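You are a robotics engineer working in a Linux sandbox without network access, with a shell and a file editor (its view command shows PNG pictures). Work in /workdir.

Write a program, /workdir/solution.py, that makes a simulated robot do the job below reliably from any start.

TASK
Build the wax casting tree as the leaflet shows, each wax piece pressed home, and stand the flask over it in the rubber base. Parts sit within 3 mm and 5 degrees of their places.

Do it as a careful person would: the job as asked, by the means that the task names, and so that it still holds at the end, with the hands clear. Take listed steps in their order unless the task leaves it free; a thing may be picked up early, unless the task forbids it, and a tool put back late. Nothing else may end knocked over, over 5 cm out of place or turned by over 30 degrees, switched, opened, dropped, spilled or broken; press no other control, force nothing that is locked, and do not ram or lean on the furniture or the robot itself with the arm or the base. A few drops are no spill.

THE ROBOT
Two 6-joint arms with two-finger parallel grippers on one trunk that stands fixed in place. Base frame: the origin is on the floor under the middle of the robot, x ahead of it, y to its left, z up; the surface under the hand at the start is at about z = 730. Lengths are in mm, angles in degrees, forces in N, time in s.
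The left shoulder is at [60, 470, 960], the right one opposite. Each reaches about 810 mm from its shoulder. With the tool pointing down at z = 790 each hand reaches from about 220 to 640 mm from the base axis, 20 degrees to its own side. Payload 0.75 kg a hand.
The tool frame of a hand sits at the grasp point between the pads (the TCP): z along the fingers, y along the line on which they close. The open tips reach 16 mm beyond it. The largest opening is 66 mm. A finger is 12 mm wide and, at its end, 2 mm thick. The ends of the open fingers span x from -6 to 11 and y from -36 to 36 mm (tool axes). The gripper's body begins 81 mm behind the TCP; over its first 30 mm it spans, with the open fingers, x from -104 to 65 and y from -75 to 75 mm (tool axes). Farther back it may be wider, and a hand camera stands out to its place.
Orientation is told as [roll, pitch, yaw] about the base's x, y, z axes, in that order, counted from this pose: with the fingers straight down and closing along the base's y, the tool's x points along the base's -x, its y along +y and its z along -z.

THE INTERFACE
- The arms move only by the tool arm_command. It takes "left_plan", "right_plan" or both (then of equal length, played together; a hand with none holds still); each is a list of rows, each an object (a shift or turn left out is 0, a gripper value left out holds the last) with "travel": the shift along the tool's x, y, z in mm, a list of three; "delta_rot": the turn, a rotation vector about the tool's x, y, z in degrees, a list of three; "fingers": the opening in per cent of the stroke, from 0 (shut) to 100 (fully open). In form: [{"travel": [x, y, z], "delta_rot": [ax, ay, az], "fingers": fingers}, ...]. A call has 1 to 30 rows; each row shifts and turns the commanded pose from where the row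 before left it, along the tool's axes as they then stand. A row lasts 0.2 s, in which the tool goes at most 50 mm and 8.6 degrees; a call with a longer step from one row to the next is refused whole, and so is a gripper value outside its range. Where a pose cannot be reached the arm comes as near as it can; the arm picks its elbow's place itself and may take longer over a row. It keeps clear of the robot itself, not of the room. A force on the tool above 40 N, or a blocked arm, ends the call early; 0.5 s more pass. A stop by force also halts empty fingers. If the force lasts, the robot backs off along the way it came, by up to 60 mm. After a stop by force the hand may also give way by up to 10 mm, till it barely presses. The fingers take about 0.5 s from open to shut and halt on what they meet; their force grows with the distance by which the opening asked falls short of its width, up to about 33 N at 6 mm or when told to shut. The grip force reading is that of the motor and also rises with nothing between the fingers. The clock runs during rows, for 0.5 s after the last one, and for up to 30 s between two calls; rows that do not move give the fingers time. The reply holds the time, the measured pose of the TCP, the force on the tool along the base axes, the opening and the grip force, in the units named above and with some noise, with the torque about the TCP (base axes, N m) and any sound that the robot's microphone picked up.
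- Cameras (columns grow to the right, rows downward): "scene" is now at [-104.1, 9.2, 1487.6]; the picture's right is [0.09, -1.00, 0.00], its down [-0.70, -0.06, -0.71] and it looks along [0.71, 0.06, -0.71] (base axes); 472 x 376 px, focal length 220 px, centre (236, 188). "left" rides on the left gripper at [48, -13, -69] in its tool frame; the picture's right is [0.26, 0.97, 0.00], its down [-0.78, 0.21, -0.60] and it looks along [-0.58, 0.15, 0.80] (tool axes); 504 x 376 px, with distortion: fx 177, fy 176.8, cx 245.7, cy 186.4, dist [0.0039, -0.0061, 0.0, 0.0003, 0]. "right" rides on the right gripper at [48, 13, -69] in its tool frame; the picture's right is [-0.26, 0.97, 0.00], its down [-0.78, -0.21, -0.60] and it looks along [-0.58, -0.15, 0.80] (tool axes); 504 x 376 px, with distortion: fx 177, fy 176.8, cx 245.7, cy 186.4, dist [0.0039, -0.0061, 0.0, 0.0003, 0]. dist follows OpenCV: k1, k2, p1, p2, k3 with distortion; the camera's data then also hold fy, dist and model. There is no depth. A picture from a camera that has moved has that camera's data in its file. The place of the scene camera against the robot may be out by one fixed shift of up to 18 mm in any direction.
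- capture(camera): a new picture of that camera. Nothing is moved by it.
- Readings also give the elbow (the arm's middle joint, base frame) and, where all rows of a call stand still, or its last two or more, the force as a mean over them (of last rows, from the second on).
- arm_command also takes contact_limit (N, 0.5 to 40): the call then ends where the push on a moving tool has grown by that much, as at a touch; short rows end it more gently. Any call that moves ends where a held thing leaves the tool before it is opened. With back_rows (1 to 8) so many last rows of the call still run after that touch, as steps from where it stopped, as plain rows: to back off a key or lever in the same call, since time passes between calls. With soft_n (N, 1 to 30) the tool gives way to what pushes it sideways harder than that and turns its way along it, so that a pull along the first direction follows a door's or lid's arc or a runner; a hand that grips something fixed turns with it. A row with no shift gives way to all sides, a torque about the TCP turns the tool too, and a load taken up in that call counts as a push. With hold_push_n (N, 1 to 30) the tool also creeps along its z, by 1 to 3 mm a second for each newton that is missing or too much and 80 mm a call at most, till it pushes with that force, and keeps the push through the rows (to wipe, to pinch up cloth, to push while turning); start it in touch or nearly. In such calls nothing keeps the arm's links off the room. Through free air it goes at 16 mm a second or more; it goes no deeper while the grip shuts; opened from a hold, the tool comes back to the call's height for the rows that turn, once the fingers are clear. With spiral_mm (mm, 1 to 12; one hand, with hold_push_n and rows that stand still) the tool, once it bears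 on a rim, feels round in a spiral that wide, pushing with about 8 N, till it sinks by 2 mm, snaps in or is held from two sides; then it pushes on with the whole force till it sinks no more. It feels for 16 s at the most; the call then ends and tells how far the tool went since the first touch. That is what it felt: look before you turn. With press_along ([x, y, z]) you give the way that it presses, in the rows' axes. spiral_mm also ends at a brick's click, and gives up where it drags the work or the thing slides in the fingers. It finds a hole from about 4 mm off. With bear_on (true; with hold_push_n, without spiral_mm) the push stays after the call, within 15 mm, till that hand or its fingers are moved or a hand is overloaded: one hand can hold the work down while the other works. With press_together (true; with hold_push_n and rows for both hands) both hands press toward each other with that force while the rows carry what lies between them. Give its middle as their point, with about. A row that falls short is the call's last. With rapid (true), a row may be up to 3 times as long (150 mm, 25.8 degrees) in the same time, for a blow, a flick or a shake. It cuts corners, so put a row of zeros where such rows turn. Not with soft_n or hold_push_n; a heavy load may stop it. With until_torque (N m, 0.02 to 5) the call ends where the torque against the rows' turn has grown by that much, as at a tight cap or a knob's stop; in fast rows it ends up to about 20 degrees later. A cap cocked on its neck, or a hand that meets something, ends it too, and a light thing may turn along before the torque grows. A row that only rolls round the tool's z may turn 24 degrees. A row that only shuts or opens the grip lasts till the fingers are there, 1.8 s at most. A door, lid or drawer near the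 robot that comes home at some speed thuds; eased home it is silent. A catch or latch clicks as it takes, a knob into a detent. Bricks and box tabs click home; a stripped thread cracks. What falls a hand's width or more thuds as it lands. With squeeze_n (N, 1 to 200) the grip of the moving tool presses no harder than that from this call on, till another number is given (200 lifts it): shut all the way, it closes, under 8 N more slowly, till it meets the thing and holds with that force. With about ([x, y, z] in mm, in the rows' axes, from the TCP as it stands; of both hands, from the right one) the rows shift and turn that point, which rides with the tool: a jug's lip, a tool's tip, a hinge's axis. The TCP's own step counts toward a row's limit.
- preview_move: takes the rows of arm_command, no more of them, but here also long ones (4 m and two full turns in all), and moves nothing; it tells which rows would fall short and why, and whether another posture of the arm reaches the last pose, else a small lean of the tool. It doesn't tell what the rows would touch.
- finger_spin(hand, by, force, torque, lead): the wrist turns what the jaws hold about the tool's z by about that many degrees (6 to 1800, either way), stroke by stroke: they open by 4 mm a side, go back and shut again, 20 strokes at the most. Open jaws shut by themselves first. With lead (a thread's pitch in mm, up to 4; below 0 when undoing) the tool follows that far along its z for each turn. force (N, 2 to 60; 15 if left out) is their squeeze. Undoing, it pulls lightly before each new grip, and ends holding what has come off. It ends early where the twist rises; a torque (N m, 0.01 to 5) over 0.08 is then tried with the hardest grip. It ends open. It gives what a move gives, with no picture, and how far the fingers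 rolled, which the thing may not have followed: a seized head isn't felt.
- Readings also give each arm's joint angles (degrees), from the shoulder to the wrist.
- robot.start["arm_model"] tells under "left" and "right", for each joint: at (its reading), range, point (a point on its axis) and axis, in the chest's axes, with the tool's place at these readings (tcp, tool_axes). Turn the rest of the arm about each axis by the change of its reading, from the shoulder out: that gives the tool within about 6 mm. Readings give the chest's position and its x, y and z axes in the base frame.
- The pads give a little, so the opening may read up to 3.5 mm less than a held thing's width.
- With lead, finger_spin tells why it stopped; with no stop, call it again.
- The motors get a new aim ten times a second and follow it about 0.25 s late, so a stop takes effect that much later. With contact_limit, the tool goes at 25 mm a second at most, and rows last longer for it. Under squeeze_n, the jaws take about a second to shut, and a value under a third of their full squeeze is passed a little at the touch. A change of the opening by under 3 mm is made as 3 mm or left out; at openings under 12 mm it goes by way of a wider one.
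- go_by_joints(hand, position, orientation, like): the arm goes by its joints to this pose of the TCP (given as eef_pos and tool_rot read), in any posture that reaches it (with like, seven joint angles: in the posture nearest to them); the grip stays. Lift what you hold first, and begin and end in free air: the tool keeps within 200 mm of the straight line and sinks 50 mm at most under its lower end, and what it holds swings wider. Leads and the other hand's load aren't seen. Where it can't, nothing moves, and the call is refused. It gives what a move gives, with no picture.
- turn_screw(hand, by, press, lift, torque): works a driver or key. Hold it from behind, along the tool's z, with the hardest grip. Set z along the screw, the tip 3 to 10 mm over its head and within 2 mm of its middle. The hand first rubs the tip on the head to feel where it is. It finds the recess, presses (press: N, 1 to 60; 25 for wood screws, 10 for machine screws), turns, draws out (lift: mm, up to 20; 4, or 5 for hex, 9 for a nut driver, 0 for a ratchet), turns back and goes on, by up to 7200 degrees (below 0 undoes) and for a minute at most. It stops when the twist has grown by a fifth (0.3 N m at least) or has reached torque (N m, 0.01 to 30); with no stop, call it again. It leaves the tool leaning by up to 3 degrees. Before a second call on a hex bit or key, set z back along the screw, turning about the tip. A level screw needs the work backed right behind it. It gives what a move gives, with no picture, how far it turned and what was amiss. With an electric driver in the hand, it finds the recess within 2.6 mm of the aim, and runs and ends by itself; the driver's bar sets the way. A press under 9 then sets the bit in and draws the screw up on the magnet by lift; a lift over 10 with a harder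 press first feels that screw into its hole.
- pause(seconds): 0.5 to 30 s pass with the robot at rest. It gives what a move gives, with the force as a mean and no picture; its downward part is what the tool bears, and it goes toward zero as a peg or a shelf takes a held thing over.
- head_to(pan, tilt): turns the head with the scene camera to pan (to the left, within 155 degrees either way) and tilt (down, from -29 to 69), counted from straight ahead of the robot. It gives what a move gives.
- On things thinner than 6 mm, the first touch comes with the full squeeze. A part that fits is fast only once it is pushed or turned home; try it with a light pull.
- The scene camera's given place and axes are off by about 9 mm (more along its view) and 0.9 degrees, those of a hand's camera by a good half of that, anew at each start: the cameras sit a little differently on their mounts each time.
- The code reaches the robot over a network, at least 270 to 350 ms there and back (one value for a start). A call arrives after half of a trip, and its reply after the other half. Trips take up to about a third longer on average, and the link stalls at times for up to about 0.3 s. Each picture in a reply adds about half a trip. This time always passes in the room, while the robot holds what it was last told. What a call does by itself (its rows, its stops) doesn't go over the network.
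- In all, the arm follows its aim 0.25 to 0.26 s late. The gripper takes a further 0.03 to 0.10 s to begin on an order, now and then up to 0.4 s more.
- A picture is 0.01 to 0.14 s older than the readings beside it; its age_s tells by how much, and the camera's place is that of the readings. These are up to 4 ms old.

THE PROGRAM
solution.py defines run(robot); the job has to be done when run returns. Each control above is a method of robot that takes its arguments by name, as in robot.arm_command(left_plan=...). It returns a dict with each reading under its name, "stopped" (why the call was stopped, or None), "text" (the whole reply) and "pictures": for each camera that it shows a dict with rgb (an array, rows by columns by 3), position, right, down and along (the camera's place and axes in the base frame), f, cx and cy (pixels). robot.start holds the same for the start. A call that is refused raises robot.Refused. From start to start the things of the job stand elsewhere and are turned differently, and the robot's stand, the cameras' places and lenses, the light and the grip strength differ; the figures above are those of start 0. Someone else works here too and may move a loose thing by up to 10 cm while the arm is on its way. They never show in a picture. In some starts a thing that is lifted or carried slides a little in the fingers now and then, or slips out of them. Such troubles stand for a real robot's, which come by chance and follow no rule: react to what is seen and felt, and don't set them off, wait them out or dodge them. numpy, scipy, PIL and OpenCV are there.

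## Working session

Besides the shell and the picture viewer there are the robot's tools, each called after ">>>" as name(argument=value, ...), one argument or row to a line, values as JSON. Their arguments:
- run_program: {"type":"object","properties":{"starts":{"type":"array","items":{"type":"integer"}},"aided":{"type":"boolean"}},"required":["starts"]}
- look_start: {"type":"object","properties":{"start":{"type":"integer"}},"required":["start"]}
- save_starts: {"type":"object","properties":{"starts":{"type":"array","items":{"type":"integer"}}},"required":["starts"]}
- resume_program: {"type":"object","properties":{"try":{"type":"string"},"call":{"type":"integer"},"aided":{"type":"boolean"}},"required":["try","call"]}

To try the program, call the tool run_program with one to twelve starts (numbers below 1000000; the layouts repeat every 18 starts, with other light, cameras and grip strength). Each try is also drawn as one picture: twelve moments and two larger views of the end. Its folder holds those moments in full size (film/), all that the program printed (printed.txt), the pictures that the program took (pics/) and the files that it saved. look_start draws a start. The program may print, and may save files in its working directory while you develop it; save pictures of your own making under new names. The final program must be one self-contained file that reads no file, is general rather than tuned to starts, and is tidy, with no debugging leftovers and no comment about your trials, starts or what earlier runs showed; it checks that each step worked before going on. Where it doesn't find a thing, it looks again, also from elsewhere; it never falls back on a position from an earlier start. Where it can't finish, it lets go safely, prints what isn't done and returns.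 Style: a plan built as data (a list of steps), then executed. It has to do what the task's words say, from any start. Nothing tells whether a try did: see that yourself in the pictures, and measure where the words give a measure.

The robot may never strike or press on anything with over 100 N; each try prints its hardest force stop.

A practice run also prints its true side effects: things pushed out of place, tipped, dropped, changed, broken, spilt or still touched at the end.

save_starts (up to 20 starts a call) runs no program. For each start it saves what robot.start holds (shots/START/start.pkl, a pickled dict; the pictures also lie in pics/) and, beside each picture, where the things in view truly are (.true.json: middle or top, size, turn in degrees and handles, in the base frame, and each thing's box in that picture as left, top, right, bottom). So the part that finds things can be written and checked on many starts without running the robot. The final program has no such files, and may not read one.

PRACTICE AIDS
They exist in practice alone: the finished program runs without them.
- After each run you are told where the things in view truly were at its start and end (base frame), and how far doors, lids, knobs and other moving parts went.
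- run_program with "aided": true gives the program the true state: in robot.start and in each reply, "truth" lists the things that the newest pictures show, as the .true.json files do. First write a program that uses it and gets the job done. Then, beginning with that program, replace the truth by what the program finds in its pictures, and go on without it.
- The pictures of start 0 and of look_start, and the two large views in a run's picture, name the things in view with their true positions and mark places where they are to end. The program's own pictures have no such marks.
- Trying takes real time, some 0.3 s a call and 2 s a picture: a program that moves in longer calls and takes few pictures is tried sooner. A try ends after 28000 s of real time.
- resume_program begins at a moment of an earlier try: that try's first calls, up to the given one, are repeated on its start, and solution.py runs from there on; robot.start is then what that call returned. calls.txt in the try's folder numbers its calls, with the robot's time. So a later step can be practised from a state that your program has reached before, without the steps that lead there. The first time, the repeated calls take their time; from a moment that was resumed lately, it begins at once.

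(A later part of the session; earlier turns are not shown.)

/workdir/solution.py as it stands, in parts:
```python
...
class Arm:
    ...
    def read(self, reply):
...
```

```bash
cd /workdir; wc -l solution.py; python -c "import ast;ast.parse(open('solution.py').read());print('ok')"; ls; ls runs | tail -15
```

```text
2236 solution.py
ok
ba.py
cfg.py
chg.pkl
dev.py
e1.py
e10.py
e11.py
e12.py
e13.py
e14.py
e15.py
e16.py
e17.py
e18.py
e19.py
e2.py
e20.py
e21.py
e22.py
e3.py
e4.py
e5.py
e6.py
e7.py
e8.py
e9.py
ed.py
env.py
fake.py
fing.pkl
fits12.pkl
fits30.pkl
insp_t.pkl
insp_y.pkl
kin.py
kit0.py
lib0.py
lib1.py
mk.sh
o1.txt
o2.txt
outl.pkl
p.py
pics
replay.py
runs
sf.py
shots
show.py
sol_032.py
solution.py
src
src_024
src_025
src_026
src_031
src_035
src_038
src_041
src_043
src_046
st
start0
t1.pkl
t1.py
t10.py
t100.py
t101.py
t102.py
t103.py
t104.py
t105.py
t106.py
t107.py
t108.py
t109.py
t11.py
t110.py
t111.py
t112.py
t113.py
t114.py
t115.py
t116.py
t117.py
t118.py
t119.py
t12.py
t120.py
t121.py
t122.py
t123.py
t124.py
t125.py
t126.py
t127.py
t13.py
t14.py
t15.py
t16.py
t17.py
t18.py
t19.py
t2.pkl
t2.py
t20.py
t21.py
t22.py
t23.py
t24.py
t25.py
t3.py
t30.py
t31.py
t32.py
t33.py
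t34.py
t35.py
t36.py
t4.py
t40.py
t41.py
t41b.py
t42.py
t42b.py
t43.py
t44.py
t45.py
t46.py
t47.py
t48.py
t49.py
t5.py
t50.py
t51.py
t52.py
t53.py
t54.py
t55.py
t56.py
t57.py
t58.py
t59.py
t6.py
t60.py
t61.py
t62.py
t63.py
t64.py
t65.py
t66.py
t67.py
t68.py
t69.py
t7.py
t70.py
t71.py
t72.py
t73.py
t74.py
t75.py
t76.py
t77.py
t8.py
t80.py
t81.py
t82.py
t83.py
t84.py
t85.py
t86.py
t87.py
t87b.py
t88.py
t89.py
t9.py
t90.py
t91.py
t92.py
t93.py
t94.py
t95.py
t96.py
t97.py
t98.py
t99.py
tools.py
unused.py
v
vis.py
x1.py
x10.py
x11.py
x12.py
x13.py
x2.py
x3.py
x4.py
x5.py
x6.py
x7.py
x8.py
x9.py
xf.py
xk.py
xk_old.py
xr.py
xs.py
xt.py
yaws.py
043_start161
044_start142
045_start142
046_start162
046_start163
046_start165
046_start166
046_start168
046_start169
046_start171
046_start173
046_start175
046_start177
046_start178
046_start179
```

>>> run_program(
  starts=[180,182,184,185,186,188,190,191,192,194,195,197],
)

```text
start 180: the program ran to its end; ended at 1193 s after 544 calls; force stops 0; side effects: none; picture: runs/047_start180/film.png
truly, at the start (base frame, mm): steel casting flask middle [488.0, -87.0, 809.0], turned 91.0 degrees; red wax tier middle [367.0, 65.0, 762.0], turned -173.0 degrees; green wax tier middle [566.0, 19.0, 766.0], turned 56.0 degrees; beeswax ring middle [360.0, 360.0, 762.0], turned -90.0 degrees; beeswax ring middle [360.0, 310.0, 762.0], turned -90.0 degrees; beeswax ring middle [360.0, 260.0, 762.0], turned -90.0 degrees; beeswax ring middle [360.0, 210.0, 762.0], turned -90.0 degrees; beeswax leaf middle [450.0, 360.0, 765.0], turned -90.0 degrees; beeswax leaf middle [450.0, 310.0, 765.0], turned -90.0 degrees; beeswax leaf middle [450.0, 260.0, 765.0], turned -90.0 degrees; beeswax leaf middle [450.0, 210.0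, 765.0], turned -90.0 degrees; beeswax fan middle [540.0, 260.0, 764.0], turned -90.0 degrees; rubber sprue base middle [470.0, 70.0, 750.0], turned -90.0 degrees; casting kit board middle [450.0, 70.0, 741.0], turned -90.0 degrees; striped cloth middle [465.0, 563.0, 757.0], its own corners [[564.0, 611.0, 748.0], [596.0, 566.0, 744.0], [375.0, 445.0, 730.0], [369.0, 614.0, 730.0]], 29% lying open; casting tree leaflet middle [724.0, 59.0, 863.0], turned -91.0 degrees
truly, at the end (base frame, mm): steel casting flask middle [471.0, 69.0, 817.0], turned 150.0 degrees; red wax tier middle [471.0, 70.0, 774.0], turned 90.0 degrees; green wax tier middle [471.0, 70.0, 814.0], turned 0.0 degrees; beeswax ring middle [471.0, 97.0, 790.0], turned -88.0 degrees; beeswax leaf middle [453.0, 52.0, 840.0], turned -89.0 degrees; beeswax leaf middle [489.0, 52.0, 840.0], turned -90.0 degrees; beeswax leaf middle [488.0, 87.0, 840.0], turned -91.0 degrees; beeswax leaf middle [453.0, 87.0, 840.0], turned -91.0 degrees; beeswax fan middle [471.0, 70.0, 852.0], turned -89.0 degrees; striped cloth middle [465.0, 563.0, 757.0], its own corners [[564.0, 611.0, 748.0], [596.0, 566.0, 744.0], [375.0, 445.0, 730.0], [369.0, 614.0, 730.0]], 29% lying open
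Done: find the board.
Done: find the tiers and the flask.
Done: press the red tier into the base.
Done: bring the cups within reach.
Done: press the rings into the red cups.
Done: press the green tier into the red one.
Done: press the leaves into the green cups.
Done: press the fan into the top.
Done: leave the tree square to the board.
Done: stand the flask in the base.
Done: take the hands clear.

start 182: the program ran to its end; ended at 1145 s after 511 calls; force stops 0; side effects: none; picture: runs/047_start182/film.png
truly, at the start (base frame, mm): steel casting flask middle [416.0, -229.0, 809.0], turned 153.0 degrees; red wax tier middle [309.0, -81.0, 762.0], turned 108.0 degrees; green wax tier middle [528.0, -273.0, 766.0], turned -54.0 degrees; beeswax ring middle [310.0, 260.0, 762.0], turned -90.0 degrees; beeswax ring middle [310.0, 210.0, 762.0], turned -90.0 degrees; beeswax ring middle [310.0, 160.0, 762.0], turned -90.0 degrees; beeswax ring middle [310.0, 110.0, 762.0], turned -90.0 degrees; beeswax leaf middle [400.0, 260.0, 765.0], turned -90.0 degrees; beeswax leaf middle [400.0, 210.0, 765.0], turned -90.0 degrees; beeswax leaf middle [400.0, 160.0, 765.0], turned -90.0 degrees; beeswax leaf middle [400.0, 110.0, 765.0], turned -90.0 degrees; beeswax fan middle [490.0, 160.0, 764.0], turned -90.0 degrees; rubber sprue base middle [420.0, -30.0, 750.0], turned -90.0 degrees; casting kit board middle [400.0, -30.0, 741.0], turned -90.0 degrees; striped cloth middle [415.0, 463.0, 757.0], its own corners [[514.0, 511.0, 748.0], [546.0, 466.0, 744.0], [325.0, 345.0, 730.0], [319.0, 514.0, 730.0]], 29% lying open; casting tree leaflet middle [675.0, -137.0, 863.0], turned -90.0 degrees
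truly, at the end (base frame, mm): steel casting flask middle [421.0, -31.0, 817.0], turned -120.0 degrees; red wax tier middle [421.0, -31.0, 774.0], turned -180.0 degrees; green wax tier middle [421.0, -31.0, 814.0], turned 0.0 degrees; beeswax ring middle [421.0, -58.0, 790.0], turned -89.0 degrees; beeswax ring middle [448.0, -31.0, 790.0], turned -89.0 degrees; beeswax ring middle [394.0, -31.0, 790.0], turned -90.0 degrees; beeswax ring middle [420.0, -4.0, 790.0], turned -89.0 degrees; beeswax leaf middle [403.0, -49.0, 840.0], turned -90.0 degrees; beeswax leaf middle [438.0, -13.0, 840.0], turned -89.0 degrees; beeswax leaf middle [403.0, -14.0, 840.0], turned -91.0 degrees; striped cloth middle [415.0, 463.0, 757.0], its own corners [[514.0, 511.0, 748.0], [546.0, 466.0, 744.0], [325.0, 345.0, 730.0], [319.0, 514.0, 730.0]], 29% lying open; casting tree leaflet middle [675.0, -137.0, 863.0], turned -90.0 degrees; cloth box middle [350.0, 815.0, 755.0], turned -90.0 degrees; cedar lid middle [597.0, 815.0, 748.0], turned -90.0 degrees
Done: find the board.
Done: find the tiers and the flask.
Done: press the red tier into the base.
Done: bring the cups within reach.
Done: press the rings into the red cups.
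Done: press the green tier into the red one.
Done: press the leaves into the green cups.
Done: press the fan into the top.
Done: leave the tree square to the board.
Done: stand the flask in the base.
Done: take the hands clear.

start 184: the program ran to its end; ended at 1258 s after 558 calls; force stops 0; side effects: none; picture: runs/047_start184/film.png
truly, at the start (base frame, mm): steel casting flask middle [346.0, -171.0, 809.0], turned 38.0 degrees; red wax tier middle [566.0, -475.0, 762.0], turned 86.0 degrees; green wax tier middle [570.0, -324.0, 766.0], turned 179.0 degrees; beeswax ring middle [410.0, 110.0, 762.0], turned -90.0 degrees; beeswax ring middle [410.0, 60.0, 762.0], turned -90.0 degrees; beeswax ring middle [410.0, 10.0, 762.0], turned -90.0 degrees; beeswax ring middle [410.0, -40.0, 762.0], turned -90.0 degrees; beeswax leaf middle [500.0, 110.0, 765.0], turned -90.0 degrees; beeswax leaf middle [500.0, 60.0, 765.0], turned -90.0 degrees; beeswax leaf middle [500.0, 10.0, 765.0], turned -90.0 degrees; beeswax fan middle [590.0, 10.0, 764.0], turned -90.0 degrees; casting kit board middle [500.0, -180.0, 741.0], turned -90.0 degrees; rubber sprue base middle [520.0, -180.0, 750.0], turned -90.0 degrees; striped cloth middle [515.0, 313.0, 757.0], its own corners [[614.0, 361.0, 748.0], [646.0, 316.0, 744.0], [425.0, 195.0, 730.0], [419.0, 364.0, 730.0]], 29% lying open
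truly, at the end (base frame, mm): steel casting flask middle [519.0, -180.0, 817.0], turned -30.0 degrees; red wax tier middle [519.0, -181.0, 774.0], turned 0.0 degrees; green wax tier middle [519.0, -181.0, 814.0], turned 89.0 degrees; beeswax ring middle [492.0, -180.0, 790.0], turned -91.0 degrees; beeswax leaf middle [537.0, -198.0, 840.0], turned -89.0 degrees; beeswax leaf middle [501.0, -198.0, 840.0], turned -88.0 degrees; beeswax leaf middle [502.0, -163.0, 840.0], turned -91.0 degrees; beeswax leaf middle [537.0, -163.0, 840.0], turned -91.0 degrees; beeswax fan middle [519.0, -181.0, 852.0], turned -90.0 degrees; striped cloth middle [515.0, 313.0, 757.0], its own corners [[614.0, 361.0, 748.0], [646.0, 316.0, 744.0], [425.0, 195.0, 730.0], [419.0, 364.0, 730.0]], 29% lying open; cloth box middle [450.0, 665.0, 755.0], turned -90.0 degrees; rubber sprue base middle [519.0, -181.0, 750.0], turned -91.0 degrees; cedar lid middle [697.0, 665.0, 748.0], turned -90.0 degrees; casting kit board middle [500.0, -180.0, 741.0], turned -90.0 degrees
Done: find the board.
Done: find the tiers and the flask.
Done: press the red tier into the base.
Done: bring the cups within reach.
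Done: press the rings into the red cups.
Done: press the green tier into the red one.
Done: press the leaves into the green cups.
Done: press the fan into the top.
Done: leave the tree square to the board.
Done: stand the flask in the base.
Done: take the hands clear.

start 185: the program ran to its end; ended at 1039 s after 459 calls; force stops 0; side effects: none; picture: runs/047_start185/film.png
truly, at the start (base frame, mm): steel casting flask middle [481.0, -229.0, 809.0], turned 105.0 degrees; red wax tier middle [390.0, -190.0, 759.0], turned 90.0 degrees; green wax tier middle [298.0, 14.0, 766.0], turned 86.0 degrees; beeswax ring middle [360.0, 360.0, 762.0], turned -90.0 degrees; beeswax ring middle [360.0, 310.0, 762.0], turned -90.0 degrees; beeswax ring middle [360.0, 260.0, 762.0], turned -90.0 degrees; beeswax ring middle [360.0, 210.0, 762.0], turned -90.0 degrees; beeswax leaf middle [450.0, 360.0, 765.0], turned -90.0 degrees; beeswax leaf middle [450.0, 310.0, 765.0], turned -90.0 degrees; beeswax leaf middle [450.0, 260.0, 765.0], turned -90.0 degrees; beeswax leaf middle [450.0, 210.0, 765.0], turned -90.0 degrees; beeswax fan middle [540.0, 260.0, 764.0], turned -90.0 degrees; striped cloth middle [465.0, 563.0, 757.0], its own corners [[564.0, 611.0, 748.0], [596.0, 566.0, 744.0], [375.0, 445.0, 730.0], [369.0, 614.0, 730.0]], 29% lying open; rubber sprue base middle [470.0, 70.0, 750.0], turned -90.0 degrees; casting kit board middle [450.0, 70.0, 741.0], turned -90.0 degrees
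truly, at the end (base frame, mm): steel casting flask middle [470.0, 69.0, 817.0], turned 179.0 degrees; red wax tier middle [470.0, 70.0, 774.0], turned -180.0 degrees; green wax tier middle [470.0, 70.0, 814.0], turned 91.0 degrees; beeswax ring middle [443.0, 69.0, 790.0], turned -89.0 degrees; beeswax ring middle [470.0, 97.0, 790.0], turned -89.0 degrees; beeswax leaf middle [453.0, 52.0, 840.0], turned -91.0 degrees; beeswax leaf middle [452.0, 87.0, 840.0], turned -89.0 degrees; beeswax fan middle [470.0, 70.0, 852.0], turned -88.0 degrees; striped cloth middle [465.0, 563.0, 757.0], its own corners [[564.0, 611.0, 748.0], [596.0, 566.0, 744.0], [375.0, 445.0, 730.0], [369.0, 614.0, 730.0]], 29% lying open
Done: find the board.
Done: find the tiers and the flask.
Done: press the red tier into the base.
Done: bring the cups within reach.
Done: press the rings into the red cups.
Done: press the green tier into the red one.
Done: press the leaves into the green cups.
Done: press the fan into the top.
Done: leave the tree square to the board.
Done: stand the flask in the base.
Done: take the hands clear.

start 186: the program ran to its end; ended at 1220 s after 543 calls; force stops 0; side effects: none; picture: runs/047_start186/film.png
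truly, at the start (base frame, mm): steel casting flask middle [609.0, -260.0, 809.0], turned -171.0 degrees; red wax tier middle [601.0, -111.0, 762.0], turned 17.0 degrees; green wax tier middle [442.0, 68.0, 766.0], turned 78.0 degrees; beeswax ring middle [460.0, 310.0, 762.0], turned -90.0 degrees; beeswax ring middle [460.0, 260.0, 762.0], turned -90.0 degrees; beeswax ring middle [460.0, 210.0, 762.0], turned -90.0 degrees; beeswax ring middle [460.0, 160.0, 762.0], turned -90.0 degrees; beeswax leaf middle [550.0, 310.0, 765.0], turned -90.0 degrees; beeswax leaf middle [550.0, 260.0, 765.0], turned -90.0 degrees; beeswax leaf middle [550.0, 210.0, 765.0], turned -90.0 degrees; beeswax leaf middle [550.0, 160.0, 765.0], turned -90.0 degrees; beeswax fan middle [640.0, 210.0, 764.0], turned -90.0 degrees; casting kit board middle [550.0, 20.0, 741.0], turned -90.0 degrees; rubber sprue base middle [570.0, 20.0, 750.0], turned -90.0 degrees
truly, at the end (base frame, mm): steel casting flask middle [571.0, 19.0, 817.0], turned -121.0 degrees; red wax tier middle [571.0, 20.0, 774.0], turned 90.0 degrees; green wax tier middle [571.0, 20.0, 814.0], turned 90.0 degrees; beeswax ring middle [571.0, -7.0, 790.0], turned -89.0 degrees; beeswax ring middle [598.0, 20.0, 790.0], turned -89.0 degrees; beeswax ring middle [544.0, 20.0, 790.0], turned -89.0 degrees; beeswax leaf middle [553.0, 2.0, 840.0], turned -90.0 degrees; beeswax leaf middle [589.0, 37.0, 840.0], turned -91.0 degrees; beeswax leaf middle [553.0, 37.0, 840.0], turned -92.0 degrees; striped cloth middle [565.0, 513.0, 757.0], its own corners [[664.0, 561.0, 748.0], [696.0, 516.0, 744.0], [475.0, 395.0, 730.0], [469.0, 564.0, 730.0]], 29% lying open
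Done: find the board.
Done: find the tiers and the flask.
Done: press the red tier into the base.
Done: bring the cups within reach.
Done: press the rings into the red cups.
Done: press the green tier into the red one.
Done: press the leaves into the green cups.
Done: press the fan into the top.
Done: leave the tree square to the board.
Trying again: the flask is not where it was.
Done: stand the flask in the base.
Done: take the hands clear.

start 188: the program ran to its end; ended at 1032 s after 461 calls; force stops 0; side effects: none; picture: runs/047_start188/film.png
truly, at the start (base frame, mm): steel casting flask middle [479.0, -251.0, 809.0], turned -164.0 degrees; red wax tier middle [314.0, -204.0, 762.0], turned -125.0 degrees; green wax tier middle [297.0, -40.0, 766.0], turned 145.0 degrees; beeswax ring middle [360.0, 260.0, 762.0], turned -90.0 degrees; beeswax ring middle [360.0, 210.0, 762.0], turned -90.0 degrees; beeswax ring middle [360.0, 160.0, 762.0], turned -90.0 degrees; beeswax ring middle [360.0, 110.0, 762.0], turned -90.0 degrees; beeswax leaf middle [450.0, 260.0, 765.0], turned -90.0 degrees; beeswax leaf middle [450.0, 210.0, 765.0], turned -90.0 degrees; beeswax leaf middle [450.0, 160.0, 765.0], turned -90.0 degrees; beeswax leaf middle [450.0, 110.0, 765.0], turned -90.0 degrees; beeswax fan middle [540.0, 160.0, 764.0], turned -90.0 degrees; rubber sprue base middle [470.0, -30.0, 750.0], turned -90.0 degrees; casting kit board middle [450.0, -30.0, 741.0], turned -90.0 degrees; casting tree leaflet middle [728.0, 11.0, 863.0], turned -89.0 degrees; striped cloth middle [465.0, 463.0, 757.0], its own corners [[564.0, 511.0, 748.0], [596.0, 466.0, 744.0], [375.0, 345.0, 730.0], [369.0, 514.0, 730.0]], 29% lying open
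truly, at the end (base frame, mm): steel casting flask middle [471.0, -30.0, 817.0], turned -180.0 degrees; red wax tier middle [471.0, -29.0, 774.0], turned 0.0 degrees; green wax tier middle [471.0, -29.0, 814.0], turned 0.0 degrees; beeswax ring middle [498.0, -29.0, 790.0], turned -91.0 degrees; beeswax ring middle [444.0, -29.0, 790.0], turned -91.0 degrees; beeswax ring middle [471.0, -2.0, 790.0], turned -89.0 degrees; beeswax leaf middle [489.0, -12.0, 840.0], turned -91.0 degrees; beeswax leaf middle [453.0, -11.0, 840.0], turned -91.0 degrees; beeswax fan middle [471.0, -29.0, 852.0], turned -89.0 degrees; striped cloth middle [465.0, 463.0, 757.0], its own corners [[564.0, 511.0, 748.0], [596.0, 466.0, 744.0], [375.0, 345.0, 730.0], [369.0, 514.0, 730.0]], 29% lying open; cloth box middle [400.0, 815.0, 755.0], turned -90.0 degrees
Done: find the board.
Done: find the tiers and the flask.
Done: press the red tier into the base.
Done: bring the cups within reach.
Done: press the rings into the red cups.
Done: press the green tier into the red one.
Done: press the leaves into the green cups.
Done: press the fan into the top.
Done: leave the tree square to the board.
Done: stand the flask in the base.
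Done: take the hands clear.

start 190: the program ran to its end; ended at 963 s after 424 calls; force stops 0; side effects: none; picture: runs/047_start190/film.png
truly, at the start (base frame, mm): steel casting flask middle [500.0, -265.0, 809.0], turned 118.0 degrees; red wax tier middle [268.0, -130.0, 750.0], turned 38.0 degrees; green wax tier middle [361.0, 34.0, 766.0], turned 130.0 degrees; beeswax ring middle [360.0, 310.0, 762.0], turned -90.0 degrees; beeswax ring middle [360.0, 260.0, 762.0], turned -90.0 degrees; beeswax ring middle [360.0, 210.0, 762.0], turned -90.0 degrees; beeswax ring middle [360.0, 160.0, 762.0], turned -90.0 degrees; beeswax leaf middle [450.0, 310.0, 765.0], turned -90.0 degrees; beeswax leaf middle [450.0, 260.0, 765.0], turned -90.0 degrees; beeswax leaf middle [450.0, 210.0, 765.0], turned -90.0 degrees; beeswax leaf middle [450.0, 160.0, 765.0], turned -90.0 degrees; beeswax fan middle [540.0, 210.0, 764.0], turned -90.0 degrees; striped cloth middle [465.0, 513.0, 757.0], its own corners [[564.0, 561.0, 748.0], [596.0, 516.0, 744.0], [375.0, 395.0, 730.0], [369.0, 564.0, 730.0]], 29% lying open; casting kit board middle [450.0, 20.0, 741.0], turned -90.0 degrees; casting tree leaflet middle [728.0, 109.0, 863.0], turned -90.0 degrees; rubber sprue base middle [470.0, 20.0, 750.0], turned -90.0 degrees
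truly, at the end (base frame, mm): steel casting flask middle [469.0, 19.0, 817.0], turned 91.0 degrees; red wax tier middle [469.0, 21.0, 774.0], turned -90.0 degrees; green wax tier middle [469.0, 21.0, 814.0], turned 91.0 degrees; beeswax ring middle [496.0, 21.0, 790.0], turned -90.0 degrees; beeswax ring middle [469.0, 48.0, 790.0], turned -90.0 degrees; beeswax leaf middle [487.0, 39.0, 840.0], turned -89.0 degrees; beeswax leaf middle [451.0, 38.0, 840.0], turned -90.0 degrees; beeswax fan middle [469.0, 21.0, 852.0], turned -89.0 degrees; striped cloth middle [465.0, 513.0, 757.0], its own corners [[564.0, 561.0, 748.0], [596.0, 516.0, 744.0], [375.0, 395.0, 730.0], [369.0, 564.0, 730.0]], 29% lying open
Done: find the board.
Done: find the tiers and the flask.
Done: press the red tier into the base.
Done: bring the cups within reach.
Done: press the rings into the red cups.
Done: press the green tier into the red one.
Done: press the leaves into the green cups.
Done: press the fan into the top.
Done: leave the tree square to the board.
Done: stand the flask in the base.
Done: take the hands clear.

start 191: the program ran to its end; ended at 2864 s after 931 calls; force stops 0; side effects: none; picture: runs/047_start191/film.png
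truly, at the start (base frame, mm): steel casting flask middle [362.0, -111.0, 809.0], turned 10.0 degrees; red wax tier middle [474.0, -420.0, 762.0], turned 52.0 degrees; green wax tier middle [581.0, -365.0, 766.0], turned -1.0 degrees; beeswax ring middle [410.0, 160.0, 762.0], turned -90.0 degrees; beeswax ring middle [410.0, 110.0, 762.0], turned -90.0 degrees; beeswax ring middle [410.0, 60.0, 762.0], turned -90.0 degrees; beeswax ring middle [410.0, 10.0, 762.0], turned -90.0 degrees; beeswax leaf middle [500.0, 160.0, 765.0], turned -90.0 degrees; beeswax leaf middle [500.0, 110.0, 765.0], turned -90.0 degrees; beeswax leaf middle [500.0, 60.0, 765.0], turned -90.0 degrees; beeswax leaf middle [500.0, 10.0, 765.0], turned -90.0 degrees; striped cloth middle [515.0, 363.0, 757.0], its own corners [[614.0, 411.0, 748.0], [646.0, 366.0, 744.0], [425.0, 245.0, 730.0], [419.0, 414.0, 730.0]], 29% lying open; casting kit board middle [500.0, -130.0, 741.0], turned -90.0 degrees; rubber sprue base middle [520.0, -130.0, 750.0], turned -90.0 degrees
truly, at the end (base frame, mm): steel casting flask middle [362.0, -111.0, 809.0], turned 10.0 degrees; red wax tier middle [521.0, -130.0, 774.0], turned 89.0 degrees; green wax tier middle [581.0, -365.0, 766.0], turned -1.0 degrees; beeswax ring middle [548.0, -130.0, 790.0], turned -92.0 degrees; beeswax ring middle [445.0, 18.0, 743.0], turned 20.0 degrees; beeswax leaf middle [500.0, 160.0, 765.0], turned -90.0 degrees; beeswax leaf middle [500.0, 110.0, 765.0], turned -90.0 degrees; beeswax leaf middle [500.0, 60.0, 765.0], turned -90.0 degrees; beeswax leaf middle [500.0, 10.0, 765.0], turned -90.0 degrees; beeswax fan middle [590.0, 60.0, 764.0], turned -90.0 degrees; striped cloth middle [515.0, 363.0, 757.0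], its own corners [[614.0, 411.0, 748.0], [646.0, 366.0, 744.0], [425.0, 245.0, 730.0], [419.0, 414.0, 730.0]], 29% lying open; cloth box middle [450.0, 715.0, 755.0], turned -90.0 degrees; rubber sprue base middle [521.0, -130.0, 750.0], turned -91.0 degrees; cedar lid middle [697.0, 715.0, 748.0], turned -90.0 degrees; casting kit board middle [500.0, -130.0, 741.0], turned -90.0 degrees
Done: find the board.
Done: find the tiers and the flask.
Done: press the red tier into the base.
Done: bring the cups within reach.
Trying again: the ring does not go in.
Trying again: the left arm cannot reach.
Starting the step anew: the ring cannot be put down.
Trying again: the ring is not where it was.
Trying again: the ring is nowhere to be seen.
Trying again: the ring is nowhere to be seen.
Trying again: the ring is nowhere to be seen.
Trying again: the ring is nowhere to be seen.
Trying again: the ring cannot be taken to its place.
Trying again: the ring cannot be taken to its place.
Trying again: the ring is nowhere to be seen.
Trying again: the ring is nowhere to be seen.
Trying again: the right arm cannot reach.
Trying again: the ring cannot be taken to its place.
Giving up: the ring cannot be taken to its place.
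Not done: press the rings into the red cups; press the green tier into the red one; press the leaves into the green cups; press the fan into the top; leave the tree square to the board; stand the flask in the base; take the hands clear.

start 192: the program ran to its end; ended at 999 s after 443 calls; force stops 0; side effects: none; picture: runs/047_start192/film.png
truly, at the start (base frame, mm): steel casting flask middle [464.0, -207.0, 809.0], turned 14.0 degrees; red wax tier middle [333.0, -1.0, 762.0], turned -168.0 degrees; green wax tier middle [451.0, -351.0, 766.0], turned -56.0 degrees; beeswax ring middle [360.0, 260.0, 762.0], turned -90.0 degrees; beeswax ring middle [360.0, 210.0, 762.0], turned -90.0 degrees; beeswax ring middle [360.0, 160.0, 762.0], turned -90.0 degrees; beeswax ring middle [360.0, 110.0, 762.0], turned -90.0 degrees; beeswax leaf middle [450.0, 260.0, 765.0], turned -90.0 degrees; beeswax leaf middle [450.0, 210.0, 765.0], turned -90.0 degrees; beeswax leaf middle [450.0, 160.0, 765.0], turned -90.0 degrees; beeswax leaf middle [450.0, 110.0, 765.0], turned -90.0 degrees; rubber sprue base middle [470.0, -30.0, 750.0], turned -90.0 degrees; casting kit board middle [450.0, -30.0, 741.0], turned -90.0 degrees; striped cloth middle [465.0, 463.0, 757.0], its own corners [[564.0, 511.0, 748.0], [596.0, 466.0, 744.0], [375.0, 345.0, 730.0], [369.0, 514.0, 730.0]], 29% lying open; casting tree leaflet middle [728.0, -30.0, 863.0], turned -90.0 degrees
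truly, at the end (base frame, mm): steel casting flask middle [469.0, -29.0, 817.0], turned 45.0 degrees; red wax tier middle [470.0, -29.0, 774.0], turned 180.0 degrees; green wax tier middle [470.0, -29.0, 814.0], turned 180.0 degrees; beeswax ring middle [470.0, -56.0, 790.0], turned -90.0 degrees; beeswax ring middle [443.0, -29.0, 790.0], turned -90.0 degrees; beeswax ring middle [470.0, -2.0, 790.0], turned -91.0 degrees; beeswax leaf middle [452.0, -47.0, 840.0], turned -91.0 degrees; beeswax leaf middle [487.0, -12.0, 840.0], turned -91.0 degrees; beeswax leaf middle [452.0, -11.0, 840.0], turned -93.0 degrees; striped cloth middle [465.0, 463.0, 757.0], its own corners [[564.0, 511.0, 748.0], [596.0, 466.0, 744.0], [375.0, 345.0, 730.0], [369.0, 514.0, 730.0]], 29% lying open; cloth box middle [400.0, 815.0, 755.0], turned -90.0 degrees
Done: find the board.
Done: find the tiers and the flask.
Done: press the red tier into the base.
Done: bring the cups within reach.
Done: press the rings into the red cups.
Done: press the green tier into the red one.
Done: press the leaves into the green cups.
Done: press the fan into the top.
Done: leave the tree square to the board.
Done: stand the flask in the base.
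Done: take the hands clear.

start 194: the program ran to its end; ended at 1133 s after 498 calls; force stops 0; side effects: none; picture: runs/047_start194/film.png
truly, at the start (base frame, mm): steel casting flask middle [489.0, -310.0, 809.0], turned 134.0 degrees; red wax tier middle [299.0, -233.0, 762.0], turned -68.0 degrees; green wax tier middle [304.0, -41.0, 766.0], turned 33.0 degrees; beeswax ring middle [310.0, 260.0, 762.0], turned -90.0 degrees; beeswax ring middle [310.0, 210.0, 762.0], turned -90.0 degrees; beeswax ring middle [310.0, 160.0, 762.0], turned -90.0 degrees; beeswax ring middle [310.0, 110.0, 762.0], turned -90.0 degrees; beeswax leaf middle [400.0, 260.0, 765.0], turned -90.0 degrees; beeswax leaf middle [400.0, 210.0, 765.0], turned -90.0 degrees; beeswax leaf middle [400.0, 160.0, 765.0], turned -90.0 degrees; beeswax leaf middle [400.0, 110.0, 765.0], turned -90.0 degrees; beeswax fan middle [490.0, 160.0, 764.0], turned -90.0 degrees; rubber sprue base middle [420.0, -30.0, 750.0], turned -90.0 degrees; casting kit board middle [400.0, -30.0, 741.0], turned -90.0 degrees; casting tree leaflet middle [675.0, -45.0, 863.0], turned -90.0 degrees
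truly, at the end (base frame, mm): steel casting flask middle [419.0, -31.0, 817.0], turned 165.0 degrees; red wax tier middle [419.0, -30.0, 774.0], turned 89.0 degrees; green wax tier middle [419.0, -30.0, 814.0], turned -90.0 degrees; beeswax ring middle [419.0, -57.0, 790.0], turned -88.0 degrees; beeswax ring middle [392.0, -30.0, 790.0], turned -90.0 degrees; beeswax leaf middle [401.0, -48.0, 840.0], turned -91.0 degrees; beeswax leaf middle [401.0, -13.0, 840.0], turned -92.0 degrees; striped cloth middle [415.0, 463.0, 757.0], its own corners [[514.0, 511.0, 748.0], [546.0, 466.0, 744.0], [325.0, 345.0, 730.0], [319.0, 514.0, 730.0]], 29% lying open; cloth box middle [350.0, 815.0, 755.0], turned -90.0 degrees; cedar lid middle [597.0, 815.0, 748.0], turned -90.0 degrees
Done: find the board.
Done: find the tiers and the flask.
Done: press the red tier into the base.
Done: bring the cups within reach.
Done: press the rings into the red cups.
Done: press the green tier into the red one.
Done: press the leaves into the green cups.
Done: press the fan into the top.
Done: leave the tree square to the board.
Done: stand the flask in the base.
Done: take the hands clear.

start 195: the program ran to its end; ended at 1267 s after 526 calls; force stops 0; side effects: none; picture: runs/047_start195/film.png
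truly, at the start (base frame, mm): steel casting flask middle [337.0, -150.0, 809.0], turned -25.0 degrees; red wax tier middle [441.0, -370.0, 762.0], turned 153.0 degrees; green wax tier middle [577.0, -210.0, 766.0], turned 137.0 degrees; beeswax ring middle [360.0, 160.0, 762.0], turned -90.0 degrees; beeswax ring middle [360.0, 110.0, 762.0], turned -90.0 degrees; beeswax ring middle [360.0, 60.0, 762.0], turned -90.0 degrees; beeswax ring middle [360.0, 10.0, 762.0], turned -90.0 degrees; beeswax leaf middle [450.0, 160.0, 765.0], turned -90.0 degrees; beeswax leaf middle [450.0, 110.0, 765.0], turned -90.0 degrees; beeswax leaf middle [450.0, 60.0, 765.0], turned -90.0 degrees; beeswax fan middle [540.0, 60.0, 764.0], turned -90.0 degrees; casting kit board middle [450.0, -130.0, 741.0], turned -90.0 degrees; rubber sprue base middle [470.0, -130.0, 750.0], turned -90.0 degrees; striped cloth middle [465.0, 363.0, 757.0], its own corners [[564.0, 411.0, 748.0], [596.0, 366.0, 744.0], [375.0, 245.0, 730.0], [369.0, 414.0, 730.0]], 29% lying open
truly, at the end (base frame, mm): steel casting flask middle [470.0, -130.0, 817.0], turned -152.0 degrees; red wax tier middle [471.0, -130.0, 774.0], turned 180.0 degrees; green wax tier middle [471.0, -130.0, 814.0], turned -90.0 degrees; beeswax ring middle [444.0, -130.0, 790.0], turned -89.0 degrees; beeswax ring middle [498.0, -130.0, 790.0], turned -91.0 degrees; beeswax ring middle [471.0, -103.0, 790.0], turned -90.0 degrees; beeswax fan middle [471.0, -130.0, 852.0], turned -89.0 degrees; striped cloth middle [465.0, 363.0, 757.0], its own corners [[564.0, 411.0, 748.0], [596.0, 366.0, 744.0], [375.0, 245.0, 730.0], [369.0, 414.0, 730.0]], 29% lying open; cloth box middle [400.0, 715.0, 755.0], turned -90.0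 degrees; cedar lid middle [647.0, 715.0, 748.0], turned -90.0 degrees; rubber sprue base middle [471.0, -130.0, 750.0], turned -91.0 degrees; casting kit board middle [450.0, -130.0, 741.0], turned -90.0 degrees
Done: find the board.
Done: find the tiers and the flask.
Done: press the red tier into the base.
Done: bring the cups within reach.
Done: press the rings into the red cups.
Done: press the green tier into the red one.
Done: press the leaves into the green cups.
Done: press the fan into the top.
Done: leave the tree square to the board.
Done: stand the flask in the base.
Done: take the hands clear.

start 197: the program ran to its end; ended at 1029 s after 473 calls; force stops 0; side effects: none; picture: runs/047_start197/film.png
truly, at the start (base frame, mm): steel casting flask middle [483.0, -283.0, 809.0], turned 135.0 degrees; red wax tier middle [343.0, -331.0, 750.0], turned -129.0 degrees; green wax tier middle [385.0, -179.0, 766.0], turned -81.0 degrees; beeswax ring middle [360.0, 310.0, 762.0], turned -90.0 degrees; beeswax ring middle [360.0, 260.0, 762.0], turned -90.0 degrees; beeswax ring middle [360.0, 210.0, 762.0], turned -90.0 degrees; beeswax ring middle [360.0, 160.0, 762.0], turned -90.0 degrees; beeswax leaf middle [450.0, 310.0, 765.0], turned -90.0 degrees; beeswax leaf middle [450.0, 260.0, 765.0], turned -90.0 degrees; beeswax leaf middle [450.0, 210.0, 765.0], turned -90.0 degrees; beeswax leaf middle [450.0, 160.0, 765.0], turned -90.0 degrees; beeswax fan middle [540.0, 210.0, 764.0], turned -90.0 degrees; rubber sprue base middle [470.0, 20.0, 750.0], turned -90.0 degrees; casting kit board middle [450.0, 20.0, 741.0], turned -90.0 degrees; striped cloth middle [465.0, 513.0, 757.0], its own corners [[564.0, 561.0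, 748.0], [596.0, 516.0, 744.0], [375.0, 395.0, 730.0], [369.0, 564.0, 730.0]], 29% lying open; casting tree leaflet middle [727.0, -1.0, 863.0], turned -90.0 degrees
truly, at the end (base frame, mm): steel casting flask middle [470.0, 18.0, 817.0], turned 77.0 degrees; red wax tier middle [470.0, 19.0, 774.0], turned 1.0 degrees; green wax tier middle [470.0, 19.0, 814.0], turned 1.0 degrees; beeswax ring middle [443.0, 19.0, 790.0], turned -87.0 degrees; beeswax ring middle [470.0, 46.0, 790.0], turned -87.0 degrees; beeswax leaf middle [453.0, 1.0, 840.0], turned -90.0 degrees; beeswax leaf middle [488.0, 37.0, 840.0], turned -89.0 degrees; beeswax leaf middle [452.0, 36.0, 840.0], turned -90.0 degrees; striped cloth middle [465.0, 513.0, 757.0], its own corners [[564.0, 561.0, 748.0], [596.0, 516.0, 744.0], [375.0, 395.0, 730.0], [369.0, 564.0, 730.0]], 29% lying open
Done: find the board.
Done: find the tiers and the flask.
Done: press the red tier into the base.
Done: bring the cups within reach.
Done: press the rings into the red cups.
Done: press the green tier into the red one.
Done: press the leaves into the green cups.
Done: press the fan into the top.
Done: leave the tree square to the board.
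Done: stand the flask in the base.
Done: take the hands clear.
```

View /workdir/runs/047_start191/film.png

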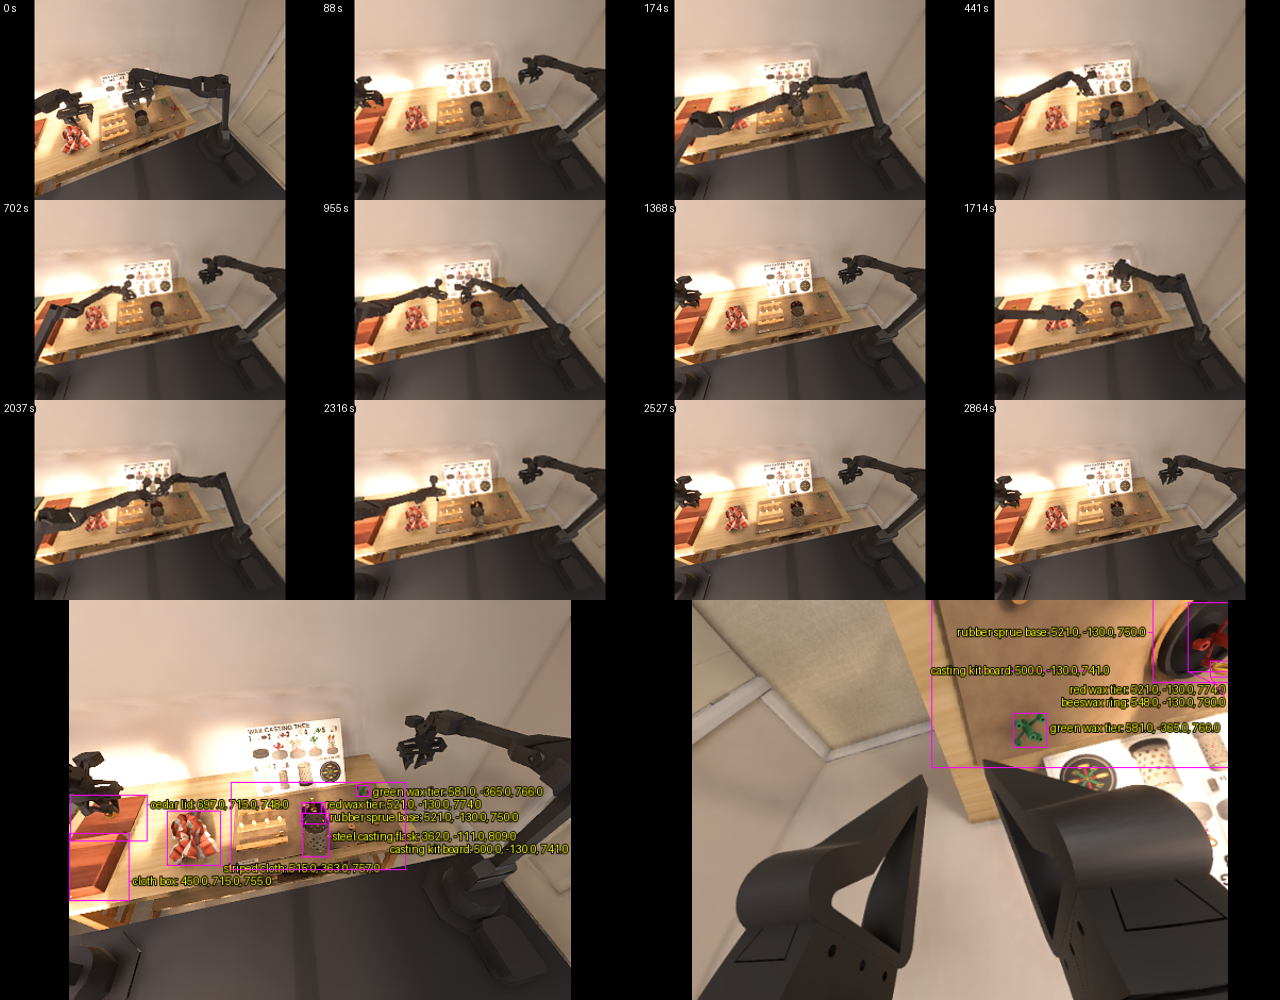

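```bash
cd /workdir; ls runs/047_start191 runs/047_start191/film; ls runs/047_start191/pics | wc -l; head -c 1500 runs/047_start191/calls.txt; wc -l src/*
```

```text
runs/047_start191:
calls.txt
film
film.png
pics
printed.txt
solution.py

runs/047_start191/film:
00_0s.png
01_88s.png
02_174s.png
03_441s.png
04_702s.png
05_955s.png
06_1368s.png
07_1714s.png
08_2037s.png
09_2316s.png
10_2527s.png
11_2864s.png
724
1 2.0 s head_to
2 2.4 s capture
3 6.4 s arm_command
4 11.2 s arm_command
5 11.5 s capture
6 15.5 s head_to
7 15.8 s capture
8 16.3 s capture
9 24.0 s arm_command
10 24.4 s capture
11 32.3 s arm_command
12 34.0 s arm_command
13 34.3 s capture
14 38.6 s arm_command
15 39.0 s capture
16 43.3 s arm_command
17 43.6 s capture
18 50.9 s arm_command
19 52.4 s arm_command
20 56.1 s arm_command
21 56.4 s capture
22 63.0 s arm_command
23 63.3 s capture
24 68.3 s arm_command
25 68.6 s capture
26 73.3 s arm_command
27 73.6 s capture
28 80.5 s arm_command
29 80.8 s capture
30 87.5 s arm_command
31 87.9 s capture
32 94.1 s arm_command
33 94.4 s capture
34 101.8 s arm_command
35 105.1 s arm_command
36 105.5 s capture
37 110.3 s arm_command
38 110.7 s capture
39 114.0 s arm_command
40 114.4 s capture
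41 117.7 s arm_command
42 118.0 s capture
43 119.8 s arm_command
44 122.1 s arm_command
45 125.5 s arm_command
46 125.8 s capture
47 132.4 s arm_command
48 140.1 s arm_command
49 141.5 s arm_command
50 141.8 s capture
51 142.3 s capture
52 145.4 s arm_command
53 145.8 s capture
54 146.2 s capture
55 148.3 s arm_command
56 149.7 s arm_command
57 151.2 s arm_command
58 152.7 s arm_command
59 156.3 s arm_command
60 160.0 s arm_command
61 161.8 s arm_command
62 162.1 s capture
63 162.6 s capture
64 164.9 s arm_command
65 166.5 s arm_command
66 168.4 s arm_command
67 170.2 s arm_command
68 173.3 s arm_command
69 173.6 s capture
70 183.4 s arm_command
71 190.5 s arm_command
72 191.6 s arm_command
73 19   224 src/a_geometry.py
    89 src/b_models.py
   102 src/c_belief.py
   238 src/d_vision.py
   343 src/e_arm.py
    71 src/f_world.py
   178 src/g_motion.py
   237 src/h_search.py
   313 src/i_grasp.py
   332 src/j_handle.py
   109 src/k_job.py
  2236 total
```

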